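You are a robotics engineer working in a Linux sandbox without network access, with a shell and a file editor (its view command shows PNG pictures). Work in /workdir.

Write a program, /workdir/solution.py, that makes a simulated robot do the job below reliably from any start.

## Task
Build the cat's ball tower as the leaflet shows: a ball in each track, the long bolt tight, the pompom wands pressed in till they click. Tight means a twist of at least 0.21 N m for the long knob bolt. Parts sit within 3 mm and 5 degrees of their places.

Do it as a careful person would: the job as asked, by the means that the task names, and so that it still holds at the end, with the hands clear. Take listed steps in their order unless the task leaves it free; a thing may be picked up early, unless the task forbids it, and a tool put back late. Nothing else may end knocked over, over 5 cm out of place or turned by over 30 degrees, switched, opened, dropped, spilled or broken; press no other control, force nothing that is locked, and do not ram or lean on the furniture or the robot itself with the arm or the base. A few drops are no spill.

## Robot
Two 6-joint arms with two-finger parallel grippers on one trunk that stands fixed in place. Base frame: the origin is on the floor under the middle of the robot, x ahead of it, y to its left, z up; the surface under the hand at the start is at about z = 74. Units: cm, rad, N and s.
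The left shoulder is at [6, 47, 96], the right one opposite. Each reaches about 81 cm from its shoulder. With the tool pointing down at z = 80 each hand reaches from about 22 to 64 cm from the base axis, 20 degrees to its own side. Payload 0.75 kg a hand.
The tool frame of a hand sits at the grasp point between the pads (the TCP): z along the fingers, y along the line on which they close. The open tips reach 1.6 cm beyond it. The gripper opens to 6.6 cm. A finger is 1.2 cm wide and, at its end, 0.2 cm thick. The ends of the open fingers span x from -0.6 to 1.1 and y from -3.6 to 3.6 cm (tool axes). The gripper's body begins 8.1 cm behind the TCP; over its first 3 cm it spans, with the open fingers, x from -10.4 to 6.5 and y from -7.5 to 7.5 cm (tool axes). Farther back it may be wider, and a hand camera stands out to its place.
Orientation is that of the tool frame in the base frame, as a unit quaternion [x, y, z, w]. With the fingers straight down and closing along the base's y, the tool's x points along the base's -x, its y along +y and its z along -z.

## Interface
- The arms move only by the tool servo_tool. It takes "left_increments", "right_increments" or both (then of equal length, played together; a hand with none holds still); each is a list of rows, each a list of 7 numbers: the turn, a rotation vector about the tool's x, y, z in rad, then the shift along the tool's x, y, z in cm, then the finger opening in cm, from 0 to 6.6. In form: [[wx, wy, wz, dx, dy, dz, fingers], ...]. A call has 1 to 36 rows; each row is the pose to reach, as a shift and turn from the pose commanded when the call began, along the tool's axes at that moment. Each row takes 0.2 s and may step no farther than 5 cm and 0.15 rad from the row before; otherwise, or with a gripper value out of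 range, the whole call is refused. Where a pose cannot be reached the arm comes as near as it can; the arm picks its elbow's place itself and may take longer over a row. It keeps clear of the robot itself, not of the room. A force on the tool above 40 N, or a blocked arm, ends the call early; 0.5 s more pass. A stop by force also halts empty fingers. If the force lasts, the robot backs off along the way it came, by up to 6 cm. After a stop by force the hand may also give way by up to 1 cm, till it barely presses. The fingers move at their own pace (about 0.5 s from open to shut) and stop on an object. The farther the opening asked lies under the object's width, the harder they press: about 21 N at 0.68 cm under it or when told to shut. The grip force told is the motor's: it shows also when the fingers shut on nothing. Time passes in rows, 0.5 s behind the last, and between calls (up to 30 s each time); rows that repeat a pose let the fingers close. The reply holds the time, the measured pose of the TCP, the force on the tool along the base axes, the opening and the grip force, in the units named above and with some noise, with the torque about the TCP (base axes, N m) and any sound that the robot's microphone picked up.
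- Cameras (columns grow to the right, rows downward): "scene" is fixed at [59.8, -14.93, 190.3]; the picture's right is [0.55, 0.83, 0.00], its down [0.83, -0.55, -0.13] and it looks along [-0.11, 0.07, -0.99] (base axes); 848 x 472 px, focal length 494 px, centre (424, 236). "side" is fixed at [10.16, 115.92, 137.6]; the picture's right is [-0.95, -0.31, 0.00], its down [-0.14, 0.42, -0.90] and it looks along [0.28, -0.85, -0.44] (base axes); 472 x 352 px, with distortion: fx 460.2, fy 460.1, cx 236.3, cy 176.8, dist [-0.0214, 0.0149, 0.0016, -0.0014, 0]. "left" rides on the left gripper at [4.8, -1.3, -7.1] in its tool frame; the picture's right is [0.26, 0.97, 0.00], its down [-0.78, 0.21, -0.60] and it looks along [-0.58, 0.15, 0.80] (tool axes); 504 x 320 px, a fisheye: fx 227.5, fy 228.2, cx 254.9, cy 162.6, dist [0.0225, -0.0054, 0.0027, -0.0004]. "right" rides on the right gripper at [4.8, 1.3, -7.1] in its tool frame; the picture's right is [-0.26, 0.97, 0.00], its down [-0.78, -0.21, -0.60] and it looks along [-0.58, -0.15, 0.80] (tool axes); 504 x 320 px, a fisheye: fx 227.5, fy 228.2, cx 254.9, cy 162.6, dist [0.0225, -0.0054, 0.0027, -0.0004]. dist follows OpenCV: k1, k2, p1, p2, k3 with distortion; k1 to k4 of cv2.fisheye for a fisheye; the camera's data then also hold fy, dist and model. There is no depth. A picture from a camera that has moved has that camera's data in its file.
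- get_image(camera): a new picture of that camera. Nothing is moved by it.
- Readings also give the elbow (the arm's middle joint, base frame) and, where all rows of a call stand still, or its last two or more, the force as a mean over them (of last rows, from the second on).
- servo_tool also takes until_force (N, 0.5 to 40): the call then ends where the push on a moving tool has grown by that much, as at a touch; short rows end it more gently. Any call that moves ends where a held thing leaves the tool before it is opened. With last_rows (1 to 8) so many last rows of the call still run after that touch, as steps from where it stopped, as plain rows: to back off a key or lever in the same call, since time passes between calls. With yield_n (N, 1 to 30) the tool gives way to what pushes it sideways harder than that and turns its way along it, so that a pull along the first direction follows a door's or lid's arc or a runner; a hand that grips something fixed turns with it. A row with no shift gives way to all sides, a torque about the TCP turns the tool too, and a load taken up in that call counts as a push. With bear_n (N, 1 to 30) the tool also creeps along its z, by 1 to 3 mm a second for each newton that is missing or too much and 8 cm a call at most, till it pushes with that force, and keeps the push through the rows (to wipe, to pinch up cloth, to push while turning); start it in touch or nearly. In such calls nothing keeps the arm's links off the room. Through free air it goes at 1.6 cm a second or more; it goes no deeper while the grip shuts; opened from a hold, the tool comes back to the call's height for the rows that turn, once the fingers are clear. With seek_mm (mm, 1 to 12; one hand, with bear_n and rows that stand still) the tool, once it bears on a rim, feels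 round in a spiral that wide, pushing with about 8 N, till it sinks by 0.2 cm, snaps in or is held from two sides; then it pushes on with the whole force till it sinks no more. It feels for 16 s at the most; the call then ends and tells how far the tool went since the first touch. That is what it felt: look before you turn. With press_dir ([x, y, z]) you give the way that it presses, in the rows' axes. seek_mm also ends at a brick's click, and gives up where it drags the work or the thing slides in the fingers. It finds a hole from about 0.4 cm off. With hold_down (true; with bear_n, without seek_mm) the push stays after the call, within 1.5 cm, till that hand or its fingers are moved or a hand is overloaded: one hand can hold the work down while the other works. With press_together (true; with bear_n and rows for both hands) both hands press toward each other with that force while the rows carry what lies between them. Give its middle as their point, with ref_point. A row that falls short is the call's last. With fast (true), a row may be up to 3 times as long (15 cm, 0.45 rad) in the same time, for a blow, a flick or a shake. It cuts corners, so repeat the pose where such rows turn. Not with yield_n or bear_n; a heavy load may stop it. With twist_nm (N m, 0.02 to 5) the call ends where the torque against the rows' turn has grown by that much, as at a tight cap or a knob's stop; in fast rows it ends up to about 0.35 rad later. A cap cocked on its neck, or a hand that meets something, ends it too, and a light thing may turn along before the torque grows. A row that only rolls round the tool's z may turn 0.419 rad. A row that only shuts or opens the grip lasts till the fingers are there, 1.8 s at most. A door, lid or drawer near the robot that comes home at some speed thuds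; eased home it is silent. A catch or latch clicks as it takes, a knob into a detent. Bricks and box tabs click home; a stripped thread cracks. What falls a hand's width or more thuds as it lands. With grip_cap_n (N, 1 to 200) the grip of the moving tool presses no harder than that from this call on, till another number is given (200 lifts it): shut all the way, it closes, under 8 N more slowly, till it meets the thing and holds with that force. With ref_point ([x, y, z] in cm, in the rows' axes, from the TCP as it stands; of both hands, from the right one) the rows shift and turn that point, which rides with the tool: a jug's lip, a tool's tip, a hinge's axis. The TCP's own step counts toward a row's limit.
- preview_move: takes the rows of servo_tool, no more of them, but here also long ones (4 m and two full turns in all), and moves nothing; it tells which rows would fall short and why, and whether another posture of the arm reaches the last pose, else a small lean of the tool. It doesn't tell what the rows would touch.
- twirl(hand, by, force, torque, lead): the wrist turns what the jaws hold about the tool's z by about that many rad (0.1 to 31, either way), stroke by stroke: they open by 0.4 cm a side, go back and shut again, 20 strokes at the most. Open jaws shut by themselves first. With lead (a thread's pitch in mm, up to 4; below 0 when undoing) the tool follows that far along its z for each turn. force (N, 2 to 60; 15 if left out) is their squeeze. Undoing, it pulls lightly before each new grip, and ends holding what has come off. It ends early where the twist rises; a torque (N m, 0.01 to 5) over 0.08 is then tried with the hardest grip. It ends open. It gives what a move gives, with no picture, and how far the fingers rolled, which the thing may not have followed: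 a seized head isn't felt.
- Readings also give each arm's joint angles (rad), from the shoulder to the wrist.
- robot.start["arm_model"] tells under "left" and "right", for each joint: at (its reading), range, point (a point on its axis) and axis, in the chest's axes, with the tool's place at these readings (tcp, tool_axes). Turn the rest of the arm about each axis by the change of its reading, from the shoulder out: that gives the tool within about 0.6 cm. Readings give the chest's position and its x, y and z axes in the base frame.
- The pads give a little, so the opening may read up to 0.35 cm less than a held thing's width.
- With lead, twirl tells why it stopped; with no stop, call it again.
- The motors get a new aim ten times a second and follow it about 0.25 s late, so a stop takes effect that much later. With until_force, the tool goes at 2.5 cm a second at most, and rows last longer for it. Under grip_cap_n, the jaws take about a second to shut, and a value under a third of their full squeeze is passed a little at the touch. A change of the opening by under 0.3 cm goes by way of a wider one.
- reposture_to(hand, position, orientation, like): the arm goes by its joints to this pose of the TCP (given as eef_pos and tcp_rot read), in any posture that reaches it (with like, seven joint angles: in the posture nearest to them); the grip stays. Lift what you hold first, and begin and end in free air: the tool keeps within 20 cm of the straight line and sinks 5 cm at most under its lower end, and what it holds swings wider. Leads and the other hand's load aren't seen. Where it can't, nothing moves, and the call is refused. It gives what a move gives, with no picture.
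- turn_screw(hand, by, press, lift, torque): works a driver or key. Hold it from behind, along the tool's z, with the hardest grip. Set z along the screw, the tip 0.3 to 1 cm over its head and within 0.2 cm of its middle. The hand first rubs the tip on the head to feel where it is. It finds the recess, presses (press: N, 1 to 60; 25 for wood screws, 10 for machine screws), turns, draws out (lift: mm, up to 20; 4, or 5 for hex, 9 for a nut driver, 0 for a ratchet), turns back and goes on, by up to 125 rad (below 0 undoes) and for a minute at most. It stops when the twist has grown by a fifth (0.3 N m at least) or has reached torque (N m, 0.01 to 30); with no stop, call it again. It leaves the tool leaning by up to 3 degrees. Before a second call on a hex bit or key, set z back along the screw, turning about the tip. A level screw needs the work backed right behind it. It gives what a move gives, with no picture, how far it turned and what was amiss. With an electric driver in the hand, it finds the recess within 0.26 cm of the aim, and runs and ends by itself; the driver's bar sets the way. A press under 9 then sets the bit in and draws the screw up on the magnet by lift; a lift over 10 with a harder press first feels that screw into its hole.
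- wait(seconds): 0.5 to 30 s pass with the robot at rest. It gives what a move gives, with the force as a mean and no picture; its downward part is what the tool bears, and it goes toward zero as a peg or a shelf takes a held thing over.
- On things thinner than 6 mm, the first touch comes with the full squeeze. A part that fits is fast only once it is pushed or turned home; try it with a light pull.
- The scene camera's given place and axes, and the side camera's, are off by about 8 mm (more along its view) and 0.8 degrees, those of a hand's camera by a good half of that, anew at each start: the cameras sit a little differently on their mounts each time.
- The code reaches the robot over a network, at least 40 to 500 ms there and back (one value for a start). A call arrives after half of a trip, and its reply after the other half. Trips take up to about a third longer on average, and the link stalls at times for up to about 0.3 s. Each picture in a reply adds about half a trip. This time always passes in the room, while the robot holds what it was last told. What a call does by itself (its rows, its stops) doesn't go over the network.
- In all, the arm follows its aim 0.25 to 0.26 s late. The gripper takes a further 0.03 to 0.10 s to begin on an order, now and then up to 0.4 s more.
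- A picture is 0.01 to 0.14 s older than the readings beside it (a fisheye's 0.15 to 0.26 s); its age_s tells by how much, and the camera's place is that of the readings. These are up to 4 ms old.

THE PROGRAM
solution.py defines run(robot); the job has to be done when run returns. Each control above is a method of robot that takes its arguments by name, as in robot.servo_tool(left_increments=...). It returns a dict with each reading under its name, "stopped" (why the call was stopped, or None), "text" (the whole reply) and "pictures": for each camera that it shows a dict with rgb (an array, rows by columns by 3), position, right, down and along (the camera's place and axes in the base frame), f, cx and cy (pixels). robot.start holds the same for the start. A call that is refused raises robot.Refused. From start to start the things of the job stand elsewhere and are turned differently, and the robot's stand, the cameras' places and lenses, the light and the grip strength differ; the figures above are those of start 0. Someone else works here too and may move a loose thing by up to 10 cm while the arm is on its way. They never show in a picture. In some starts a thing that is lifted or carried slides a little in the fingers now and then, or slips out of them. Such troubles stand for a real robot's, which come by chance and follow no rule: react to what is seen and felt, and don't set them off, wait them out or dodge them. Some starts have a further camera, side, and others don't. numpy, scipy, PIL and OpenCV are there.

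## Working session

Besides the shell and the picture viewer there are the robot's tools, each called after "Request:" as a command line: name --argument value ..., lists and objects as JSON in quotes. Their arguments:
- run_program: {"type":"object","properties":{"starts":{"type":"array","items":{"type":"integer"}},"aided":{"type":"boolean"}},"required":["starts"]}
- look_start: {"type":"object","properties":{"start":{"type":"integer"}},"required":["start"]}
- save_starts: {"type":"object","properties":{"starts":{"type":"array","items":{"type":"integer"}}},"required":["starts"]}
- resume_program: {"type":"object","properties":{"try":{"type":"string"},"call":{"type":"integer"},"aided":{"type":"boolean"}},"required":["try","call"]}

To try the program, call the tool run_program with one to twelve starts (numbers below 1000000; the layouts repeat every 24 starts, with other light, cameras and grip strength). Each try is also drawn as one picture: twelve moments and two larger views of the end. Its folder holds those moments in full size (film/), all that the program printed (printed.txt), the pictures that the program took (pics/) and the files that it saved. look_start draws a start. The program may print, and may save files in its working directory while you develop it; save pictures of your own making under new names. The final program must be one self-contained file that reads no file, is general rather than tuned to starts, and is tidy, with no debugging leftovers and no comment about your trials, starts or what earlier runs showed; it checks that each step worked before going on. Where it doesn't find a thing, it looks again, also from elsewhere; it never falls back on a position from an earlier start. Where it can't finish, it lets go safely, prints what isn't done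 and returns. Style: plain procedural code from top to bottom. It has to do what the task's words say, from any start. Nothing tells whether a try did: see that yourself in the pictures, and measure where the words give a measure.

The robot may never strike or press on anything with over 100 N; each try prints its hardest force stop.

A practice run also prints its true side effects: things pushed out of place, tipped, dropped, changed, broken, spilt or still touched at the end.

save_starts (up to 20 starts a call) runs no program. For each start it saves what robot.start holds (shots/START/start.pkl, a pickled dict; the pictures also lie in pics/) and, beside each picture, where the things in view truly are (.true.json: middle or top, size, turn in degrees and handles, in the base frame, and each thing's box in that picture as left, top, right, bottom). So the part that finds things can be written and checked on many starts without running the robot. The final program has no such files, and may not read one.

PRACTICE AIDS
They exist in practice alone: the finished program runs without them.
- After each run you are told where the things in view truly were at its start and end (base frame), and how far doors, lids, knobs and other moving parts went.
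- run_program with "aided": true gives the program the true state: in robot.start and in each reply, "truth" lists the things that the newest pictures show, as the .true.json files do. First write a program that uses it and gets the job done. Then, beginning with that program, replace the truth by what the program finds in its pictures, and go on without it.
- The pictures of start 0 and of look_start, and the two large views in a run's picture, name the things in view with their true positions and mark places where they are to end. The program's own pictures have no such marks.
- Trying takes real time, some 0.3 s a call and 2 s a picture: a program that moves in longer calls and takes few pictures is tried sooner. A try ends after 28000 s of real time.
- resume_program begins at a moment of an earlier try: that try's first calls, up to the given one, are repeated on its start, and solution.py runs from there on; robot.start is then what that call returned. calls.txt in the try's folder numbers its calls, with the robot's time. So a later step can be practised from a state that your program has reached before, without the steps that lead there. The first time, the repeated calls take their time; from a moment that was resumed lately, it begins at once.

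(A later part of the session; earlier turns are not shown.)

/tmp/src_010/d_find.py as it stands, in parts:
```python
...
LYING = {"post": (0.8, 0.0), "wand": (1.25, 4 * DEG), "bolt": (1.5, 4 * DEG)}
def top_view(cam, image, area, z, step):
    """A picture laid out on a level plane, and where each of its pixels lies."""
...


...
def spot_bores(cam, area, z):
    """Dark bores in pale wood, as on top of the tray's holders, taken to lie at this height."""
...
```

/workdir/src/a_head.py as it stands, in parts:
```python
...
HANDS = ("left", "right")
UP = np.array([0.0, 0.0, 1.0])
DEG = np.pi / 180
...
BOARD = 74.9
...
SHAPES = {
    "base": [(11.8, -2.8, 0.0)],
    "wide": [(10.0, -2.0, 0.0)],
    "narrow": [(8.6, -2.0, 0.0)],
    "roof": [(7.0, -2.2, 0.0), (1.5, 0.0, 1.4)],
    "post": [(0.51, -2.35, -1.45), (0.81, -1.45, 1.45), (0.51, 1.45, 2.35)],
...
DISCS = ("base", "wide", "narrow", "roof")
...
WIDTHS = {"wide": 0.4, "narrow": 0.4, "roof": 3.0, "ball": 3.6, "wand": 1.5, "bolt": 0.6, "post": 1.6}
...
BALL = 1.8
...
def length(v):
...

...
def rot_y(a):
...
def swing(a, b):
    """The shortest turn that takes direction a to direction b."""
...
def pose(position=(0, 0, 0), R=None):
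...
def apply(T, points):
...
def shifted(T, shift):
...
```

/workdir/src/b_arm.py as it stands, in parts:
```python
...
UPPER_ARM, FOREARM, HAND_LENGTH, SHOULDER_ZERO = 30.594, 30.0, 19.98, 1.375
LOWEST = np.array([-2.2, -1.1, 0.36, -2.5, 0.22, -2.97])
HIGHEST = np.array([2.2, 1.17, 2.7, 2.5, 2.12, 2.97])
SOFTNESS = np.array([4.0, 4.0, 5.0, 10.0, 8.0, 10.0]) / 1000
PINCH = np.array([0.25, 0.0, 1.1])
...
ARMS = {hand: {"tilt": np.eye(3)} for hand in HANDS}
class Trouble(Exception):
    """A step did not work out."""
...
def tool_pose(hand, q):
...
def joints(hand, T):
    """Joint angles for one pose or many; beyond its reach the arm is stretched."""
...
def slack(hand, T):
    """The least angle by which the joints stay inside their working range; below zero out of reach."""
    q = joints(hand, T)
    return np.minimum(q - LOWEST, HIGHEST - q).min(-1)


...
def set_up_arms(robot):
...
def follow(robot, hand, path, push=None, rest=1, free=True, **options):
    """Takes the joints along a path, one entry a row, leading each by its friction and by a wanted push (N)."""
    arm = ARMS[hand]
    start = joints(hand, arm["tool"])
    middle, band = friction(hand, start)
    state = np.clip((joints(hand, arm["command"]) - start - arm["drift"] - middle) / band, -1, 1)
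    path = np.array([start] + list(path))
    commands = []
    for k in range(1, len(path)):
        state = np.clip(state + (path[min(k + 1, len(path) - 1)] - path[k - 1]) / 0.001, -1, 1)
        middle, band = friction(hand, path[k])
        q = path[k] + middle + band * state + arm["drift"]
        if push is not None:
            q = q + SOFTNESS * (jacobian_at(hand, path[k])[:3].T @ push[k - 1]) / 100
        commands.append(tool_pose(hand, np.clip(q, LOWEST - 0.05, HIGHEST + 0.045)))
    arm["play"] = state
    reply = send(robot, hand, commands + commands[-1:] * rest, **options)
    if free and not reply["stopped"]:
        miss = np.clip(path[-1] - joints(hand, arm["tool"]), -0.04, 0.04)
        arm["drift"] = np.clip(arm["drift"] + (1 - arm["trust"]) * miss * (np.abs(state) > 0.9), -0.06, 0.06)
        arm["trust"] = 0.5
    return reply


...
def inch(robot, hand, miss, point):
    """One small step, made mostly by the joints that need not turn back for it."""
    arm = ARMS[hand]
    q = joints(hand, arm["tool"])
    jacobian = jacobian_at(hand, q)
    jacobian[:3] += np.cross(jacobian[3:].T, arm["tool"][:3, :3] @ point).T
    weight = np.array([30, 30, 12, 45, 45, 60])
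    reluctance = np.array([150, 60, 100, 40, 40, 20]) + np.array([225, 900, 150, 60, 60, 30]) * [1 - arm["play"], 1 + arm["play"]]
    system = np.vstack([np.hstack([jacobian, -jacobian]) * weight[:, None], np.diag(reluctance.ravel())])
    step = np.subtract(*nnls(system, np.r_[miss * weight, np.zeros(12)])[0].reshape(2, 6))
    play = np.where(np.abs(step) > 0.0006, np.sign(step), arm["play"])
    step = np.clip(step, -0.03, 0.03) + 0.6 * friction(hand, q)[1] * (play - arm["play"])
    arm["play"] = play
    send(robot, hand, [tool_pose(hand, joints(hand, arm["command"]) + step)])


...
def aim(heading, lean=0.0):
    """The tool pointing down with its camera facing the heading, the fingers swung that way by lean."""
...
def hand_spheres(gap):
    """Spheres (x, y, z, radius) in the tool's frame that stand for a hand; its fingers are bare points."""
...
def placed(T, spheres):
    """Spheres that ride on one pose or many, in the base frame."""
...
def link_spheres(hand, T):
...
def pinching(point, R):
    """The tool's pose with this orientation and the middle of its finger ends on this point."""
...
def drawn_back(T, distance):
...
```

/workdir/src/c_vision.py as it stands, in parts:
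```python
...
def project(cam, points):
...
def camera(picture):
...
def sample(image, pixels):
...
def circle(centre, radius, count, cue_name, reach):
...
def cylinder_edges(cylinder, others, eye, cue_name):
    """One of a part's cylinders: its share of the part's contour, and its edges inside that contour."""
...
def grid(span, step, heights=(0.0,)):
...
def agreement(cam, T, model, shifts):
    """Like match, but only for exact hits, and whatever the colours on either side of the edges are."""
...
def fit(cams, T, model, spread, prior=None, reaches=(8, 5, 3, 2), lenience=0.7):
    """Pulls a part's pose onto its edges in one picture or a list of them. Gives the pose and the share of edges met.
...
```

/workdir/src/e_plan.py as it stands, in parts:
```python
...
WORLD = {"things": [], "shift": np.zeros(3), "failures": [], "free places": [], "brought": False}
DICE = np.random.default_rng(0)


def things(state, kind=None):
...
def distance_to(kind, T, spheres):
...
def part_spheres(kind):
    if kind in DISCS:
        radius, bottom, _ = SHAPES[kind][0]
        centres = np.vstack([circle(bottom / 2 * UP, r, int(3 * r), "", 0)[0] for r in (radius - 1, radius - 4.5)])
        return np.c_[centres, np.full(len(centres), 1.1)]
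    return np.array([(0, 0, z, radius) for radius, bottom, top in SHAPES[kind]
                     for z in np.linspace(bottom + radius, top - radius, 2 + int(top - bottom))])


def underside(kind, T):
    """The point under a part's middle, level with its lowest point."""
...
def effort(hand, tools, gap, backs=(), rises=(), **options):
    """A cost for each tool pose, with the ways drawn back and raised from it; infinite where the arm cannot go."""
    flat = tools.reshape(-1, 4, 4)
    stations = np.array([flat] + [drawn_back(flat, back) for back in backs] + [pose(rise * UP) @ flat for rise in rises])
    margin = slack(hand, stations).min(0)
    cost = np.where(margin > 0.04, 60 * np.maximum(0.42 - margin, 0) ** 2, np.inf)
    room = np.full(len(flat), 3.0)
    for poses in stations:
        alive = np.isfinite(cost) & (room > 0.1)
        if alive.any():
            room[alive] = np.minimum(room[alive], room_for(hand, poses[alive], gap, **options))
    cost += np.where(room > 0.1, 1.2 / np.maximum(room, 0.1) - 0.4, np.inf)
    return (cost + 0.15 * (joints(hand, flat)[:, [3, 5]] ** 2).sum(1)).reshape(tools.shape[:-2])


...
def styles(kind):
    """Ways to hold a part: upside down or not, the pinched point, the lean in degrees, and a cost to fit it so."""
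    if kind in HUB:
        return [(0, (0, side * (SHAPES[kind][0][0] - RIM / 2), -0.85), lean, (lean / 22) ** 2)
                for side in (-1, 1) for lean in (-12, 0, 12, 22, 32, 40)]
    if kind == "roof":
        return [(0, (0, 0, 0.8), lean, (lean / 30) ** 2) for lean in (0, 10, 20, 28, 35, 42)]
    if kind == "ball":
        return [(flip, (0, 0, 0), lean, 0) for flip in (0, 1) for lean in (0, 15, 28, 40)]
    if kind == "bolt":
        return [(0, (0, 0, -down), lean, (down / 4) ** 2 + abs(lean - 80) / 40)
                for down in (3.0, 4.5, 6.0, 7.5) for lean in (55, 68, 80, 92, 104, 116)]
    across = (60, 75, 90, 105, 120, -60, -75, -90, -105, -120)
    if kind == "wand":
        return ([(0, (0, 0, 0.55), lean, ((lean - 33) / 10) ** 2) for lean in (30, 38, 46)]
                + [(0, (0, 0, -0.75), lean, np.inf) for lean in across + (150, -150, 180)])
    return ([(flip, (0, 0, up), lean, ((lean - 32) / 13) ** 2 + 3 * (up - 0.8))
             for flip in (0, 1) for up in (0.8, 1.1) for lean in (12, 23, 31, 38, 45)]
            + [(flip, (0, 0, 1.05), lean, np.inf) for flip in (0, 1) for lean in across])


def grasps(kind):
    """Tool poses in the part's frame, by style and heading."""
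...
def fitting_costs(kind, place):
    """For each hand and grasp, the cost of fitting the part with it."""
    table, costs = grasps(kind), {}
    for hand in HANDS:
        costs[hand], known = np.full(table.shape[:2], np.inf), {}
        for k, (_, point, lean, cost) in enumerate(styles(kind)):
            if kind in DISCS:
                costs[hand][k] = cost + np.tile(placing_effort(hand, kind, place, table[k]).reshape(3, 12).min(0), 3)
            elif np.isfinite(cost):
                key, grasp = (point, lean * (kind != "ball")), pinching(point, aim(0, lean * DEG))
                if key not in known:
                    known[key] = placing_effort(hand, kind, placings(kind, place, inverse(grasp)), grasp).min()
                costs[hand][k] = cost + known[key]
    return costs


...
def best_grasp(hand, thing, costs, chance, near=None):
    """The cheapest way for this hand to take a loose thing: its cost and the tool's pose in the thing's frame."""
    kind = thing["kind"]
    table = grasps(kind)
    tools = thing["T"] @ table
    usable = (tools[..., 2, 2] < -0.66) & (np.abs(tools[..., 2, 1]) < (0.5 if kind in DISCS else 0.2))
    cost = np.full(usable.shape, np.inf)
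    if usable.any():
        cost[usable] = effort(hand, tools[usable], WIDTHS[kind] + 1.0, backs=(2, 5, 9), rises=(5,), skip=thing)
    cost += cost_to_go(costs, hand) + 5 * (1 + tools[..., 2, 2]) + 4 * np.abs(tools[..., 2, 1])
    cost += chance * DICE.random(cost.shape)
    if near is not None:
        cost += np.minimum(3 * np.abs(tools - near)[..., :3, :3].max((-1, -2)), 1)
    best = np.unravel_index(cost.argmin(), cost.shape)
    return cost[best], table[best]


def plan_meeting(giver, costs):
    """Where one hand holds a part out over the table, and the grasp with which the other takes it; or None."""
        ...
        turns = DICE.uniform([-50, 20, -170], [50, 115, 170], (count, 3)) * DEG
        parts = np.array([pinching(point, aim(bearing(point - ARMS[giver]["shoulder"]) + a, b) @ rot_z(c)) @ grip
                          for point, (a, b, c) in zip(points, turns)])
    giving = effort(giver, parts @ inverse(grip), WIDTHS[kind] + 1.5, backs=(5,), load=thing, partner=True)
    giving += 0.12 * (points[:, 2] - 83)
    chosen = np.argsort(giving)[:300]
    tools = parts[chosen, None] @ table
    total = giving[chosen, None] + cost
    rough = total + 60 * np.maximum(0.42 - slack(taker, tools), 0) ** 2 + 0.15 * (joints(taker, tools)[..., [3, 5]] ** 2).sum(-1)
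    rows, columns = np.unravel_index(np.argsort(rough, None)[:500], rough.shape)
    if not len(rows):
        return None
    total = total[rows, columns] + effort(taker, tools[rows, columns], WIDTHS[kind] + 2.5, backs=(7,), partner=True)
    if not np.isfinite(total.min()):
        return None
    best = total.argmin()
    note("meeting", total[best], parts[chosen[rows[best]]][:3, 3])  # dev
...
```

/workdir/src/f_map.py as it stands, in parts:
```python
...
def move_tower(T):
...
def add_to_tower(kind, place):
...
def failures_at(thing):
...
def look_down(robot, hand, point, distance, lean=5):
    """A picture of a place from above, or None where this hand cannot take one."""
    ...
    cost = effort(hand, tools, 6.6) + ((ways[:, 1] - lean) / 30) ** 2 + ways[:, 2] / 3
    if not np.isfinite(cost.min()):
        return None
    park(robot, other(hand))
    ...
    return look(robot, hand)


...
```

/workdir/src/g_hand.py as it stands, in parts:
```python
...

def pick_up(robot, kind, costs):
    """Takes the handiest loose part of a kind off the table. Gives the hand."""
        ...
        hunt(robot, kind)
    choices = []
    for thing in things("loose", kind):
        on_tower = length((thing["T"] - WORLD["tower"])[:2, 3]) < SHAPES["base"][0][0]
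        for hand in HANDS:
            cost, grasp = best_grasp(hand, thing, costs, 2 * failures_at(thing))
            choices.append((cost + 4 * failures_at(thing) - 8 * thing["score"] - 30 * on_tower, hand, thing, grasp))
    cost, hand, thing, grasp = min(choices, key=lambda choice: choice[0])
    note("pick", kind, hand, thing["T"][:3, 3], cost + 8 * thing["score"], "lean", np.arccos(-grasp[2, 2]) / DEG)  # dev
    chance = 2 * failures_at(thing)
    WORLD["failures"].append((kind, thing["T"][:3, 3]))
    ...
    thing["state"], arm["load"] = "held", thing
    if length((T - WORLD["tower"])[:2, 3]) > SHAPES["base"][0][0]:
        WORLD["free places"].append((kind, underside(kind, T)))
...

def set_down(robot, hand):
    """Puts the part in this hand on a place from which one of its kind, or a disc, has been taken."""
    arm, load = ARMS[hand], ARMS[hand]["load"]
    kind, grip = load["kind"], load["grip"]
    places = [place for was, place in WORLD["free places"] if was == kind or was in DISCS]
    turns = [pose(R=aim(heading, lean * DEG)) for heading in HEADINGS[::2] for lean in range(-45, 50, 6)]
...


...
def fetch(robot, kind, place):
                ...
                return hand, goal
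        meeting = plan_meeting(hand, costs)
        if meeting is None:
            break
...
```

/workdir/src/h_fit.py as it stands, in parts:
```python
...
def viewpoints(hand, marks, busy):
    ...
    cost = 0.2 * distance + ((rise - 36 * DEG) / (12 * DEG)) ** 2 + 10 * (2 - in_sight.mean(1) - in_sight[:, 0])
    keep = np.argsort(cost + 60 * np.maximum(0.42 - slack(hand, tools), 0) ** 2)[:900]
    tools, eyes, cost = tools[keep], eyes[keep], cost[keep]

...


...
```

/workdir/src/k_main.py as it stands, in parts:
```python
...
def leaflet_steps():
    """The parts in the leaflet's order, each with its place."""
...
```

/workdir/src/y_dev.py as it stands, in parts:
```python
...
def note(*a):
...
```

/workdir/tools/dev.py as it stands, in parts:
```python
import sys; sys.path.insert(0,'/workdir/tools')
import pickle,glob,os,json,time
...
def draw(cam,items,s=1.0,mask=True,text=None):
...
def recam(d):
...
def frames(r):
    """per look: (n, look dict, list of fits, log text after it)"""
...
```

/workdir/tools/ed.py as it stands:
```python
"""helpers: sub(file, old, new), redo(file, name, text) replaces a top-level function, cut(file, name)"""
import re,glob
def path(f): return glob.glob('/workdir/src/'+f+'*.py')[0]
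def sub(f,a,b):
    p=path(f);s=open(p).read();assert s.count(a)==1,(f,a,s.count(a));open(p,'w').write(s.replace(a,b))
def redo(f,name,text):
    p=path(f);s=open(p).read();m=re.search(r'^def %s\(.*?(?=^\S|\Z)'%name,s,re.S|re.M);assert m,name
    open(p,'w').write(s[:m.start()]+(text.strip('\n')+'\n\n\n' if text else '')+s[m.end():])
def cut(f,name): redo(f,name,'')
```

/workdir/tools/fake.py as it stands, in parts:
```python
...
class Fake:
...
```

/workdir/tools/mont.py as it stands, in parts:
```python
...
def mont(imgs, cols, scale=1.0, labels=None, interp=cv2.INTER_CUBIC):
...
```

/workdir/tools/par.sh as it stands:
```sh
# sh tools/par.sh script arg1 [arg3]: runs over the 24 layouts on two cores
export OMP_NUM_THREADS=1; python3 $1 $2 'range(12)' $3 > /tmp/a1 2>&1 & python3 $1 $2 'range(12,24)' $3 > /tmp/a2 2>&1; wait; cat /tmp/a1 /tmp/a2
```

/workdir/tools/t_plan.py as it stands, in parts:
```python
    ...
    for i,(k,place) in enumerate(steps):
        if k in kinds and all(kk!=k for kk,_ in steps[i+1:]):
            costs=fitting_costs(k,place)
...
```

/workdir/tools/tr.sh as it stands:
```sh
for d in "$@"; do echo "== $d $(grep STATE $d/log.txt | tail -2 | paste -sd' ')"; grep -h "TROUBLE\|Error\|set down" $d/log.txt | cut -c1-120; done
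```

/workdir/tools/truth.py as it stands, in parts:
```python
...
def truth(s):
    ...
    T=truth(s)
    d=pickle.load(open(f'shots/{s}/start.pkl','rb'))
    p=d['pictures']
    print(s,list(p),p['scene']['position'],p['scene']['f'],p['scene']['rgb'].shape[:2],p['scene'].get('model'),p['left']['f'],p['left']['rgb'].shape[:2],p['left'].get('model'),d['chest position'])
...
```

```bash
cd /workdir && python3 - <<'E'
import sys;sys.path.insert(0,'tools')
from ed import *
sub('b','''LOWEST = np.array([-2.2, -1.1, 0.36, -2.5, 0.22, -2.97])
HIGHEST = np.array([2.2, 1.17, 2.7, 2.5, 2.12, 2.97])''','''LOWEST = np.array([-2.25, -1.15, 0.3, -2.55, 0.08, -3.02])
HIGHEST = np.array([2.25, 1.218, 2.75, 2.55, 2.17, 3.02])
RESERVE = np.array([0.09, 0.003, 0.08, 0.09, 0.05, 0.09])''')
sub('b','''    return np.minimum(q - LOWEST, HIGHEST - q).min(-1)
''','''    return (np.minimum(q - LOWEST, HIGHEST - q) - RESERVE).min(-1)


def strain(hand, T):
    """A cost for joints near their limits and for a wrist that is nearly straight; infinite out of reach."""
    margin, bend = slack(hand, T), joints(hand, T)[..., 4]
    return np.where(margin > 0, 80 * np.maximum(0.3 - margin, 0) ** 2 + 30 * np.maximum(0.62 - bend, 0) ** 2, np.inf)
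''')
sub('b','np.clip(q, LOWEST - 0.05, HIGHEST + 0.045)','np.clip(q, LOWEST, HIGHEST)')
sub('b','''[tool_pose(hand, joints(hand, arm["command"]) + step)]''','''[tool_pose(hand, np.clip(joints(hand, arm["command"]) + step, LOWEST, HIGHEST))]''')
sub('e','''    margin = slack(hand, stations).min(0)
    cost = np.where(margin > 0.04, 60 * np.maximum(0.42 - margin, 0) ** 2, np.inf)
''','''    cost = strain(hand, stations).max(0)
''')
sub('e','60 * np.maximum(0.42 - slack(taker, tools), 0) ** 2','strain(taker, tools)')
sub('h','60 * np.maximum(0.42 - slack(hand, tools), 0) ** 2','strain(hand, tools)')
sub('e','''        return [(flip, (0, 0, 0), lean, 0) for flip in (0, 1) for lean in (0, 15, 28, 40)]''',
'''        return ([(flip, (0, 0, 0), lean, 0) for flip in (0, 1) for lean in (0, 15, 28, 38, 46, 53, 60)]
                + [(0, (-0.2, 0, 0.25), lean, 4) for lean in (46, 50, 54, 58, 62)])''')
sub('e','''                key, grasp = (point, lean * (kind != "ball")), pinching(point, aim(0, lean * DEG))''','''                key, grasp = kind == "ball" or (point, lean), pinching(point, aim(0, lean * DEG))''')
sub('e','''    usable = (tools[..., 2, 2] < -0.66) & (np.abs(tools[..., 2, 1]) < (0.5 if kind in DISCS else 0.2))
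''','''    dig = underside(kind, thing["T"])[2] - placed(tools, hand_spheres(WIDTHS[kind] + 0.8))[..., 2].min(-1)
    usable = (tools[..., 2, 2] < -0.45) & (np.abs(tools[..., 2, 1]) < 0.66) & (dig < 0.3)
''')
sub('e','''+ 4 * np.abs(tools[..., 2, 1])
''','''+ 4 * np.abs(tools[..., 2, 1]) + 6 * np.maximum(dig, 0)
''')
sub('e','''        centres = np.vstack([circle(bottom / 2 * UP, r, int(3 * r), "", 0)[0] for r in (radius - 1, radius - 4.5)])
        return np.c_[centres, np.full(len(centres), 1.1)]
''','''        centres = np.vstack([circle(bottom / 2 * UP, r, int(3 * r), "", 0)[0] for r in (radius - 1, radius - 4.5)])
        return np.c_[centres, np.full(len(centres), 1.1)]
    if kind == "ball":
        return np.array([[0, 0, 0, BALL]])
''')
E
sh tools/par.sh tools/t_plan.py post,ball,bolt,wide,narrow,roof 11
```

```text
0 b(52,-6) 
1 b(52,-1) bolt(65,12)L-74 11.7 l z-3.0 lean42
2 b(48,-16) bolt(65,-24)L-98 12.8 r z-3.0 lean11
3 b(52,-21) post(37,-18) 14.1 r z0.8 lean12 | ball(67,-4) inf l z0.0 lean0 | bolt(66,-28)L-92 20.6 r z-7.5 lean11
4 b(46,-27) 
5 b(50,-11) ball(61,7) 16.0 l z0.0 lean38
6 b(52,-20) ball(61,-2) 16.1 l z0.2 lean50
7 b(52,-1) 
8 b(52,-11) 
9 b(52,-21) post(59,-9)L-59 inf l z0.8 lean78
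10 b(48,-26) 
11 b(52,-26) bolt(68,-38)L-99 12.2 r z-4.5 lean21
12 b(52,-11) bolt(66,-23)L-74 15.1 r z-7.5 lean21
13 b(47,-26) bolt(54,-29)L-63 21.6 r z-7.5 lean30
14 b(52,-11) bolt(65,-24)L-85 14.1 r z-7.5 lean21
15 b(48,-16) ball(62,1) 11.1 l z0.0 lean46 | bolt(46,-32)L-3 13.9 r z-7.5 lean5
16 b(58,-16) bolt(72,-27)L-83 25.3 r z-7.5 lean31
17 b(48,-21) bolt(44,-19)L-134 inf l z-3.0 lean141
18 b(52,-26) ball(67,-8) inf l z0.0 lean0
19 b(48,-6) bolt(61,-17)L-139 14.0 r z-7.5 lean6
20 b(52,-1) 
21 b(52,-16) post(69,9) 18.4 l z1.1 lean60 | ball(62,-1) 20.4 l z0.2 lean46 | bolt(69,-19)L-139 25.5 r z-7.5 lean36
22 b(52,-21) post(34,-14) 12.8 r z0.8 lean38 | ball(66,-5) inf l z0.0 lean0
23 b(48,-16) ball(66,7) 16.3 l z0.2 lean50
```

```bash
cd /workdir && sed -i 's/if k in kinds and all(kk!=k for kk,_ in steps\[i+1:\]):/if k in kinds and all(kk!=k for kk,_ in steps[:i]):/' tools/t_plan.py && sh tools/par.sh tools/t_plan.py post,ball 12 | grep "(.*(" ; cat > /tmp/u2.py <<'E'
import sys;sys.path.insert(0,'/workdir/tools')
from dev import *
from truth import truth
ims=[]
for s in eval(sys.argv[1]):
    d=pickle.load(open(f'shots/{s}/start.pkl','rb'));cam=camera(d['pictures']['scene']);b=[t for t in truth(s) if 'base' in t['name']][0]['centre']
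    v,_=top_view(cam,np.asarray(d['pictures']['scene']['rgb']),[b[0]-16,b[0]+24,b[1]-36,b[1]+28],75.5,.16)
    im=np.ascontiguousarray(v[::-1,::-1,::-1]);cv2.putText(im,str(s),(3,15),0,.6,(255,255,255),2);ims.append(im)
cv2.imwrite('v/a.png',mont(ims,3))
E
python3 /tmp/u2.py '3,12,16,21,15,9'
```

```text
3 b(52,-21) post(37,-18) 14.0 r z0.8 lean12 | ball(67,-4) inf l z0.0 lean0
5 b(50,-11) ball(61,7) 14.3 l z0.0 lean38
9 b(52,-21) post(59,-9)L-59 inf l z0.8 lean78
21 b(52,-16) post(69,9) inf l z0.8 lean12
22 b(52,-21) post(34,-14) 13.0 r z0.8 lean38
23 b(48,-16) ball(66,7) inf l z0.0 lean0
```

View /workdir/v/a.png

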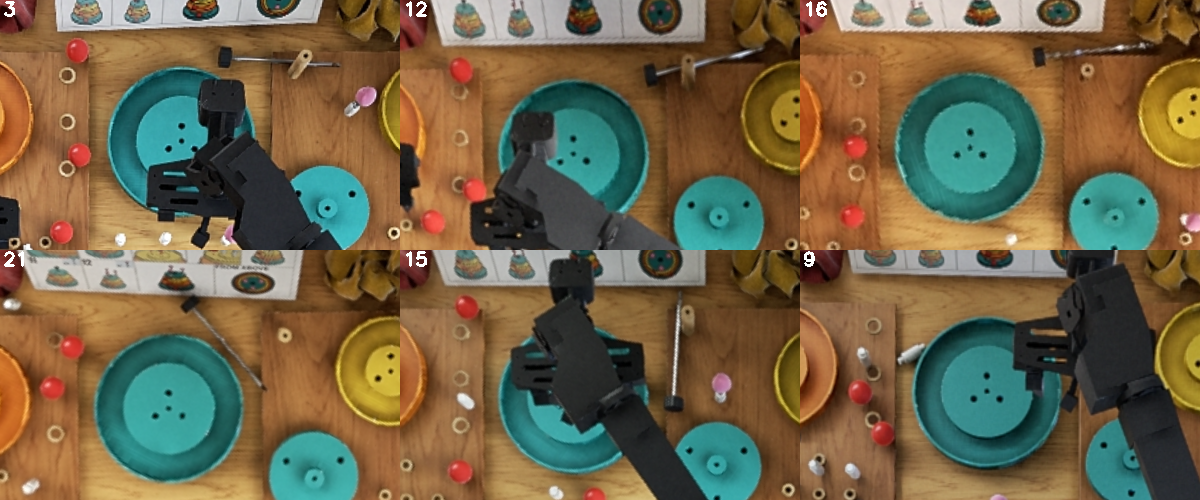

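```bash
cd /workdir && cat > /tmp/u3.py <<'E'
import sys;sys.path.insert(0,'/workdir/tools')
from fake import *
for n,k,xy,upto in eval(sys.argv[1]):
    f=Fake(n);set_up_arms(f);b=f.b
    for h in HANDS:
        side=1 if h=='right' else -1;ARMS[h]['tool']=pose(ARMS[h]['shoulder']+[3,23*side,10],aim(82*DEG*side))
    WORLD['things']=[dict(t,state='doubtful' if t['kind']=='tube' else 'loose') for t in f.things[1:]]+[{"kind":"leaflet","state":"fixed","T":pose([b[0]+19.5,b[1],74],rot_y(-75*DEG))@pose([8,0,0])}]
    move_tower(f.things[0]['T']);add_to_tower('base',np.eye(4))
    for kk,p in leaflet_steps()[:upto]:
        if kk in DISCS: WORLD['things']=[t for t in WORLD['things'] if t['kind']!=kk]
        add_to_tower(kk,p)
    t=min(things('loose',k),key=lambda t:length(t['T'][:2,3]-xy));tools=(t['T']@grasps(k)).reshape(-1,4,4)
    dig=underside(k,t['T'])[2]-placed(tools,hand_spheres(WIDTHS[k]+.8))[...,2].min(-1)
    for h in HANDS:
        sl=np.min([slack(h,drawn_back(tools,x)) for x in(0,2,5,9)]+[slack(h,pose(5*UP)@tools)],0);ok=np.flatnonzero((slack(h,tools)>0)&(tools[:,2,2]<-.45))
        R=[]
        for i in ok:
            body=hand_spheres(WIDTHS[k]+1);body[:,3]+=.7*(body[:,3]>0);S=np.vstack([placed(tools[i],body),link_spheres(h,tools[i])])
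            d,o=min((distance_to(o['kind'],o['T'],S),o['kind']+o['state'][0]) for o in WORLD['things'] if o is not t)
            g=(S[:,2]-S[:,3])[S[:,3]>0].min()-BOARD
            R.append((min(d,g)-max(dig[i],0)+min(sl[i],0)*5,'lean %.0f ytilt %.2f dig %.2f slack %.3f room %.2f %s ground %.2f'%(np.arccos(-tools[i,2,2])/DEG,tools[i,2,1],dig[i],sl[i],d,o,g),joints(h,tools[i])))
        for r in sorted(R,key=lambda r:-r[0])[:2]: print(n,k,h,r[1],r[2])
E
python3 /tmp/u3.py "[(3,'ball',(67,-4),3),(9,'post',(59,-9),0),(5,'ball',(61,7),8),(18,'ball',(67,-8),3),(22,'ball',(66,-5),3),(21,'post',(69,9),6)]"
```

```text
3 ball right lean 50 ytilt 0.00 dig -1.35 slack 0.010 room 0.02 baseb ground 1.92 [ 0.62  1.2   0.74 -0.05  0.33  0.06]
3 ball right lean 50 ytilt 0.00 dig -1.35 slack 0.002 room 0.02 baseb ground 1.92 [ 0.57  1.21  0.71  0.41  0.39 -0.52]
9 post right lean 20 ytilt 0.34 dig 0.14 slack 0.082 room -0.09 baseb ground 5.13 [ 0.65  1.13  0.73 -0.05  0.93  1.7 ]
9 post right lean 20 ytilt -0.34 dig 0.14 slack 0.079 room -0.14 baseb ground 5.13 [ 0.66  1.14  0.73 -0.05  0.93 -1.43]
5 ball left lean 38 ytilt 0.00 dig -1.10 slack 0.162 room 0.31 wandl ground 3.78 [-0.71  1.05  0.94  0.47  0.58 -0.73]
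5 ball left lean 38 ytilt 0.00 dig -1.10 slack 0.110 room 0.29 postl ground 3.78 [-0.74  1.11  0.83  0.57  0.72 -0.96]
18 ball right lean 46 ytilt 0.00 dig -1.34 slack 0.089 room 0.87 baseb ground 2.64 [ 0.54  1.13  0.85  0.2   0.37 -0.26]
18 ball right lean 46 ytilt 0.00 dig -1.34 slack 0.088 room 0.84 balll ground 2.64 [ 0.59  1.13  0.84 -0.23  0.38  0.3 ]
22 ball right lean 46 ytilt 0.00 dig -1.34 slack 0.010 room 0.78 baseb ground 2.64 [ 0.55  1.2   0.69  0.4   0.5  -0.55]
22 ball right lean 46 ytilt 0.00 dig -1.34 slack 0.026 room 0.74 baseb ground 2.64 [ 0.64  1.19  0.72 -0.29  0.46  0.38]
21 post left lean 60 ytilt 0.00 dig -2.84 slack 0.056 room 2.40 leafletf ground 0.59 [-0.6   1.16  0.91  1.39  0.19 -1.49]
21 post left lean 60 ytilt 0.00 dig -2.84 slack 0.008 room 2.28 balll ground 0.59 [-0.65  1.21  0.81  1.27  0.4  -1.48]
```

```bash
cd /workdir && python3 - <<'E'
import sys;sys.path.insert(0,'tools')
from ed import *
sub('e','alive = np.isfinite(cost) & (room > 0.1)','alive = np.isfinite(cost) & (room > BRUSH)')
sub('e','''    cost += np.where(room > 0.1, 1.2 / np.maximum(room, 0.1) - 0.4, np.inf)''','''    cost += np.where(room > BRUSH, 1.2 / np.maximum(room, 0.2) - 0.4 + 30 * np.maximum(0.2 - room, 0), np.inf)''')
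sub('e','DICE = np.random.default_rng(0)\n','DICE = np.random.default_rng(0)\nBRUSH = -0.4\n')
sub('e','''        return [(0, (0, 0, -down), lean, (down / 4) ** 2 + abs(lean - 80) / 40)
                for down in (3.0, 4.5, 6.0, 7.5)''','''        return [(0, (0, 0, -down), lean, (down / 4) ** 2 + abs(lean - 80) / 40 if down < 7 else np.inf)
                for down in (3.0, 4.5, 6.0, 8.0, 10.0, 12.0, 14.0)''')
sub('e','for lean in (55, 68, 80, 92, 104, 116)]','for lean in (55, 68, 80, 92, 104, 116, -70, -90, -110)]')
sub('e','if down < 7 else np.inf)','if down < 7 and lean > 0 else np.inf)')
sub('e','''    """The cheapest way for this hand to take a loose thing''','''    """The cheapest way for this hand to take a loose thing''')
sub('a','''    "tube":''','''    "tower": [(10.0, 0.0, 5.0), (8.6, 5.0, 10.0), (3.2, 10.0, 14.0)],
    "tube":''')
sub('g','''    choices = []
    for thing in things("loose", kind):
        on_tower = length((thing["T"] - WORLD["tower"])[:2, 3]) < SHAPES["base"][0][0]
        for hand in HANDS:
            cost, grasp = best_grasp(hand, thing, costs, 2 * failures_at(thing))
            choices.append((cost + 4 * failures_at(thing) - 8 * thing["score"] - 30 * on_tower, hand, thing, grasp))
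    cost, hand, thing, grasp = min(choices, key=lambda choice: choice[0])
    note("pick", kind, hand, thing["T"][:3, 3], cost + 8 * thing["score"], "lean", np.arccos(-grasp[2, 2]) / DEG)  # dev
''','''    cost, hand, thing, grasp = min((rank(thing, costs) for thing in things("loose", kind)), key=lambda choice: choice[0])
    note("pick", kind, hand, thing["T"][:3, 3], cost + 8 * thing["score"], "lean", np.arccos(-grasp[2, 2]) / DEG, "z", apply(grasp, PINCH)[2], "lying" * int(thing["T"][2, 2] < .5))  # dev
''')
sub('g','''    if length((T - WORLD["tower"])[:2, 3]) > SHAPES["base"][0][0]:''','''    if not on_tower(T):''')
sub('g','''def pick_up(''','''def on_tower(T):
    return length((T - WORLD["tower"])[:2, 3]) < SHAPES["base"][0][0]


def rank(thing, costs):
    """How late a loose thing is best taken, with the hand and grasp; early if the growing tower would get in the way."""
    def cheapest():
        return min((best_grasp(hand, thing, costs, 2 * failures_at(thing)) + (hand,) for hand in HANDS), key=lambda way: way[0])

    cost, grasp, hand = cheapest()
    if np.isfinite(cost) and thing["kind"] in ("post", "ball") and length((thing["T"] - WORLD["tower"])[:2, 3]) < 30:
        WORLD["things"].append({"kind": "tower", "state": "fixed", "T": WORLD["tower"]})
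        cost -= 1.5 * np.clip(cheapest()[0] - cost, 0, 25)
        WORLD["things"].pop()
    return cost + 6 * failures_at(thing) - 8 * thing["score"] - 30 * on_tower(thing["T"]), hand, thing, grasp


def pick_up(''')
sub('g','def set_down(robot, hand):\n    """Puts the part in this hand on a place from which one of its kind, or a disc, has been taken."""',
 'def set_down(robot, hand, costs=None):\n    """Puts the part where one of its kind, or a disc, has lain; with the costs of fitting it, so that it is easy to take."""')
sub('g','''for was, place in WORLD["free places"] if was == kind or was in DISCS]''','''for was, place in WORLD["free places"] if was == kind != "bolt" or was in DISCS]''')
sub('g','''    if not np.isfinite(cost.min()):
        raise Trouble(f"the {hand} hand reaches no place''','''    if costs and kind in LYING:
        likely = np.argsort(cost)[:30]
        for k in likely:
            cost[k] += min(min(best_grasp(each, dict(load, T=tools[k] @ grip), costs, 0)[0] for each in HANDS), 50) - 50
    if not np.isfinite(cost.min()):
        raise Trouble(f"the {hand} hand reaches no place''')
sub('g','''    set_down(robot, hand)
    raise''','''    set_down(robot, hand, costs)
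    raise''')
sub('g','''        meeting = plan_meeting(hand, costs)
''','''        meeting = None if kind == "bolt" and np.isfinite(costs[hand].min()) else plan_meeting(hand, costs)
''')
E
sh tools/par.sh tools/t_plan.py post,ball,bolt 16 | grep "(.*("; sh tools/build.sh src/x5.py && (OMP_NUM_THREADS=1 python3 tools/fake.py 16 & OMP_NUM_THREADS=1 python3 tools/fake.py 3; wait); sh tools/tr.sh /tmp/fake/16 /tmp/fake/3
```

```text
3 b(52,-21) ball(67,-4) 26.5 r z0.2 lean50
9 b(52,-21) post(59,-9)L-59 31.8 r z1.1 lean20
16 b(58,-16) bolt(72,-27)L-83 20.6 r z-12.0 lean31
17 b(48,-21) bolt(44,-19)L-134 17.2 r z-14.0 lean20
21 b(52,-16) post(69,9) inf l z0.8 lean12 | bolt(69,-19)L-139 17.2 r z-14.0 lean31
23 b(48,-16) ball(66,7) 32.5 l z0.2 lean46
Trouble('the bolt has gone from under the hand')
done 5 7
16 sim 425s pics 84 calls 168 cpu 47s
Trouble('no post is to be seen')
done 12 7
3 sim 938s pics 194 calls 384 cpu 117s
== /tmp/fake/16 [194 300s] STATE 5 [252 424s] STATE end
[200 313s] TROUBLE the bolt has gone from under the hand
[208 330s] TROUBLE the bolt has gone from under the hand
[216 348s] TROUBLE the bolt has gone from under the hand
[226 368s] TROUBLE the bolt has gone from under the hand
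[234 386s] TROUBLE the bolt has gone from under the hand
[242 404s] TROUBLE the bolt has gone from under the hand
[252 424s] TROUBLE the bolt has gone from under the hand
== /tmp/fake/3 [515 825s] STATE 12 [578 937s] STATE end
[275 414s] TROUBLE the post has gone from under the hand
[287 441s] TROUBLE the post has gone from under the hand
[293 458s] set down post 0.17
[426 674s] TROUBLE the fingers missed the post
[519 835s] TROUBLE the post is not where it was seen
[522 842s] TROUBLE no hand can get at a post
[550 888s] TROUBLE no post is to be seen
[578 937s] TROUBLE no post is to be seen
```

```bash
cd /workdir && grep -B22 -m1 "TROUBLE" /tmp/fake/16/log.txt | grep -v "trim\|route" | cut -c1-170 | tail -14; grep -B12 -m1 "TROUBLE" /tmp/fake/3/log.txt | grep -v "trim\|route" | cut -c1-170; l(){ grep -B12 -m1 "TROUBLE" $1/log.txt | grep -o "look [0-9]*" | tail -2 | cut -d' ' -f2 | paste -sd,; }; python3 tools/show.py 2 1 /tmp/fake/16:$(l /tmp/fake/16) /tmp/fake/3:$(l /tmp/fake/3)
```

```text
[194 300s]   fit wand q 0.89 [-5.18 -0.1   5.48] axis [0.   0.01 1.  ] [-0.18 -0.1   0.08 -0.4   0.02 -0.06]
[194 300s]   fit wand q 0.89 [-5.21 -0.1   5.51] axis [-0.01  0.01  1.  ] [-0.21 -0.1  -0.79 -0.45 -0.29  0.  ]
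[194 300s] seat wand [-0.21 -0.1   0.11] 0.13 0.22 0.89
[194 300s] STATE 5
[196 305s] look 62 scene
[196 305s]   fit tower q 0.98 [ 57.32 -15.9   77.8 ] axis [-0.01 -0.01  1.  ] 
[196 305s] survey {'base': [], 'wide': [], 'narrow': [71], 'roof': [], 'ball': [91, 91, 91], 'wand': [], 'bolt': [94], 'post': [93, 93, 93, 93, 93, 93, 93, 93, 93]} 1
[196 305s] pick bolt right [ 71.84 -26.78  76.19] 14.38 lean 92.0 z -4.5 lying
[198 310s] look 63 right
[198 310s]   fit bolt q 0.82 [ 71.51 -27.25  76.31] axis [-0.12  0.99  0.06] [-0.08 -0.22  0.11 -0.12 -0.01 -0.65]
[198 310s]   fit bolt q 0.82 [ 71.51 -27.25  76.31] axis [-0.12  0.99  0.06] [-0.33 -0.47  0.11 -0.12 -0.01 -0.65]
[200 313s] look 64 right
[200 313s]   fit bolt q 0.37 [ 71.56 -27.48  76.39] axis [-0.11  0.99  0.05] [ 0.05 -0.23  0.08 -0.37 -0.04 -0.39]
[200 313s] TROUBLE the bolt has gone from under the hand
[269 401s]   grip [0.27 0.01 1.1 ] [1.   0.   0.05]
[269 401s] meeting 5.85 [39.99 -3.72 84.5 ]
[271 407s] look 88 left
[271 407s]   fit post q 0.65 [39.99 -3.74 84.49] axis [-0.36  0.5  -0.78] [-0.01 -0.03 -0.   -0.45 -0.37 -0.03]
[271 407s]   grip [0.31 0.01 1.11] [1.   0.01 0.06]
[273 411s] look 89 right
[273 411s]   fit post q 0.51 [39.15  0.08 82.21] axis [-0.28  0.52 -0.8 ] [-0.84  3.82 -2.29 -0.37 -3.23 -4.45]
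[275 414s] look 90 right
[275 414s]   fit post q 0.26 [39.82  0.08 82.28] axis [-0.2   0.55 -0.81] [ 0.67  0.    0.07 -0.23 -0.78 -7.7 ]
[275 414s] TROUBLE the post has gone from under the hand
```

View /workdir/v/a.png

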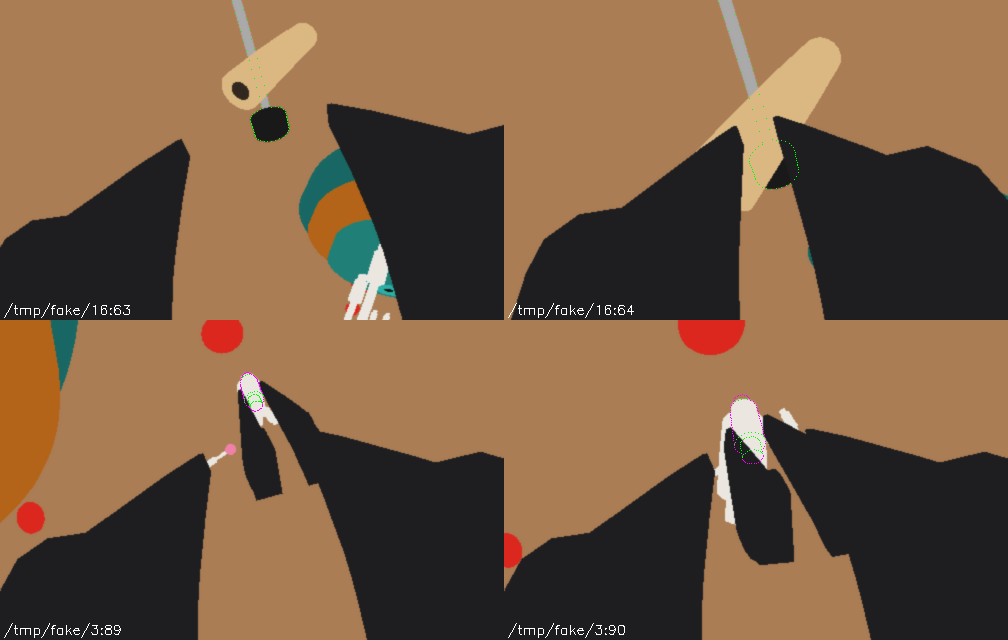

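```bash
cd /workdir && cat > /tmp/u4.py <<'E'
import sys;sys.path.insert(0,'/workdir/tools')
from dev import *
ims=[]
def tube_model(eye):
    return cylinder_edges(SHAPES['tube'][0],[],eye,'bright')+[circle(0*UP,.38,10,'dark',.4)]
for r in ['009_0','009_1','009_3','009_4','009_6','009_10','009_12','009_18']:
    Fr=frames(r);sc=recam(Fr[1][1]);hc=recam(Fr[2][1]);Ts=[f for f in Fr[1][2] if f[0]=='tower'][0][1];Th=Fr[2][2][0][1]
    b=Ts[:3,3];area=np.array([b[0]-26,b[0]+19,b[1]-64,b[1]+58])
    hc['T']=pose([*b[:2],76.8],swing(Th[:3,2],UP))@pose(-Th[:3,3])@hc['T'];items=[];o=[]
    for p,d in spot_bores(sc,area,82.9):
        if d<.2: continue
        T=pose(p);S=grid(2.5,.1);a=agreement(hc,T,tube_model,S);T=shifted(T,S[a.argmax()]);T,q=fit(hc,T,tube_model,[.5,.5,.4,.02,.02,.01],reaches=(3,2))
        vis=sample(hc['free'],project(hc,[p,p-8*UP])).min()
        if vis>0: items.append((T,tube_model));o.append('(%.0f,%.0f) d%.2f a%.2f q%.2f'%(*(p-b)[:2],d,a.max(),q))
        elif p[1]<b[1]-10: o.append('[%.0f,%.0f d%.2f]'%(*(p-b)[:2],d))
    print(r,*o,sep=' | ');ims.append(draw(hc,items))
cv2.imwrite('v/a.png',mont(ims[:4],2))
E
python3 /tmp/u4.py
```

```text
009_0 | [-26,-44 d0.21] | [-23,-44 d0.27] | [-22,-60 d0.36] | [-22,-59 d0.70] | [-17,-58 d0.38] | [-16,-56 d0.23] | [-13,-33 d1.44] | [-11,-49 d0.28] | [-6,-39 d1.80] | [5,-36 d2.15] | [5,-32 d2.17] | [6,-52 d0.21] | (12,-18) d1.80 a0.36 q0.67
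009_1 | [-15,-38 d1.98] | [-15,-31 d2.00] | [-14,-44 d0.22] | [-13,-54 d0.25] | [-8,-38 d1.87] | [3,-36 d2.17] | (4,13) d0.42 a0.21 q0.28 | [4,-34 d2.13] | (4,13) d0.30 a0.21 q0.28 | (5,13) d0.26 a0.21 q0.26 | [6,-51 d0.27] | (11,-19) d1.87 a0.22 q0.43
009_3 | [-25,-35 d0.22] | [-20,-36 d0.24] | [-18,-13 d0.29] | [-16,-38 d1.88] | [-16,-31 d1.55] | [-15,-51 d0.21] | [-9,-37 d2.02] | [-5,-13 d0.35] | (-2,-13) d0.21 a0.13 q0.25 | [3,-49 d0.23] | (11,-18) d1.41 a0.43 q0.70 | [16,-33 d0.54]
009_4 | [-18,-10 d0.20] | [-15,-36 d1.00] | [-14,-29 d0.61] | [-8,-35 d0.71] | (12,-17) d0.57 a0.24 q0.53 | [18,-32 d0.20]
009_6 | [-13,-40 d0.98] | [-13,-33 d1.05] | [-6,-39 d0.94] | (12,-19) d0.79 a0.40 q0.71 | [12,-11 d0.48]
009_10 | [-26,-38 d0.77] | [-26,-37 d0.84] | [-26,-36 d0.75] | [-26,-35 d0.79] | [-26,-33 d0.80] | [-26,-32 d0.68] | [-26,-31 d0.47] | [-26,-29 d0.47] | [-26,-28 d0.32] | [-26,-27 d0.32] | [-26,-24 d0.22] | [-22,-44 d0.30] | [-21,-15 d0.22] | [-20,-44 d0.20] | [-18,-40 d2.13] | [-18,-34 d2.50] | [-12,-40 d2.12] | [1,-35 d1.75] | [1,-53 d0.27] | [4,-35 d1.56] | [4,-53 d0.21] | [4,-57 d0.25] | (10,-19) d2.21 a0.40 q0.70 | [19,-33 d0.38]
009_12 | [-26,-49 d0.33] | [-26,-43 d0.93] | [-26,-38 d0.26] | [-26,-36 d0.30] | [-26,-35 d0.28] | [-26,-34 d0.25] | [-26,-32 d0.31] | [-26,-31 d0.54] | [-26,-30 d0.56] | [-26,-29 d0.48] | [-26,-28 d0.43] | [-26,-27 d0.42] | [-26,-26 d0.37] | [-26,-26 d0.31] | [-26,-25 d0.37] | [-26,-24 d0.29] | [-26,-23 d0.37] | [-26,-22 d0.32] | [-26,-21 d0.22] | [-17,-34 d1.13] | [-16,-40 d1.45] | [-10,-40 d1.32] | (11,-18) d0.69 a0.37 q0.67
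009_18 | [-26,-31 d0.26] | [-26,-17 d0.29] | [-26,-15 d0.29] | [-26,-14 d0.23] | [-26,-13 d0.29] | [-26,-11 d0.29] | [-17,-38 d1.74] | [-17,-32 d1.65] | [-11,-38 d1.32] | (11,-18) d0.90 a0.39 q0.70 | [15,-34 d0.31]
```

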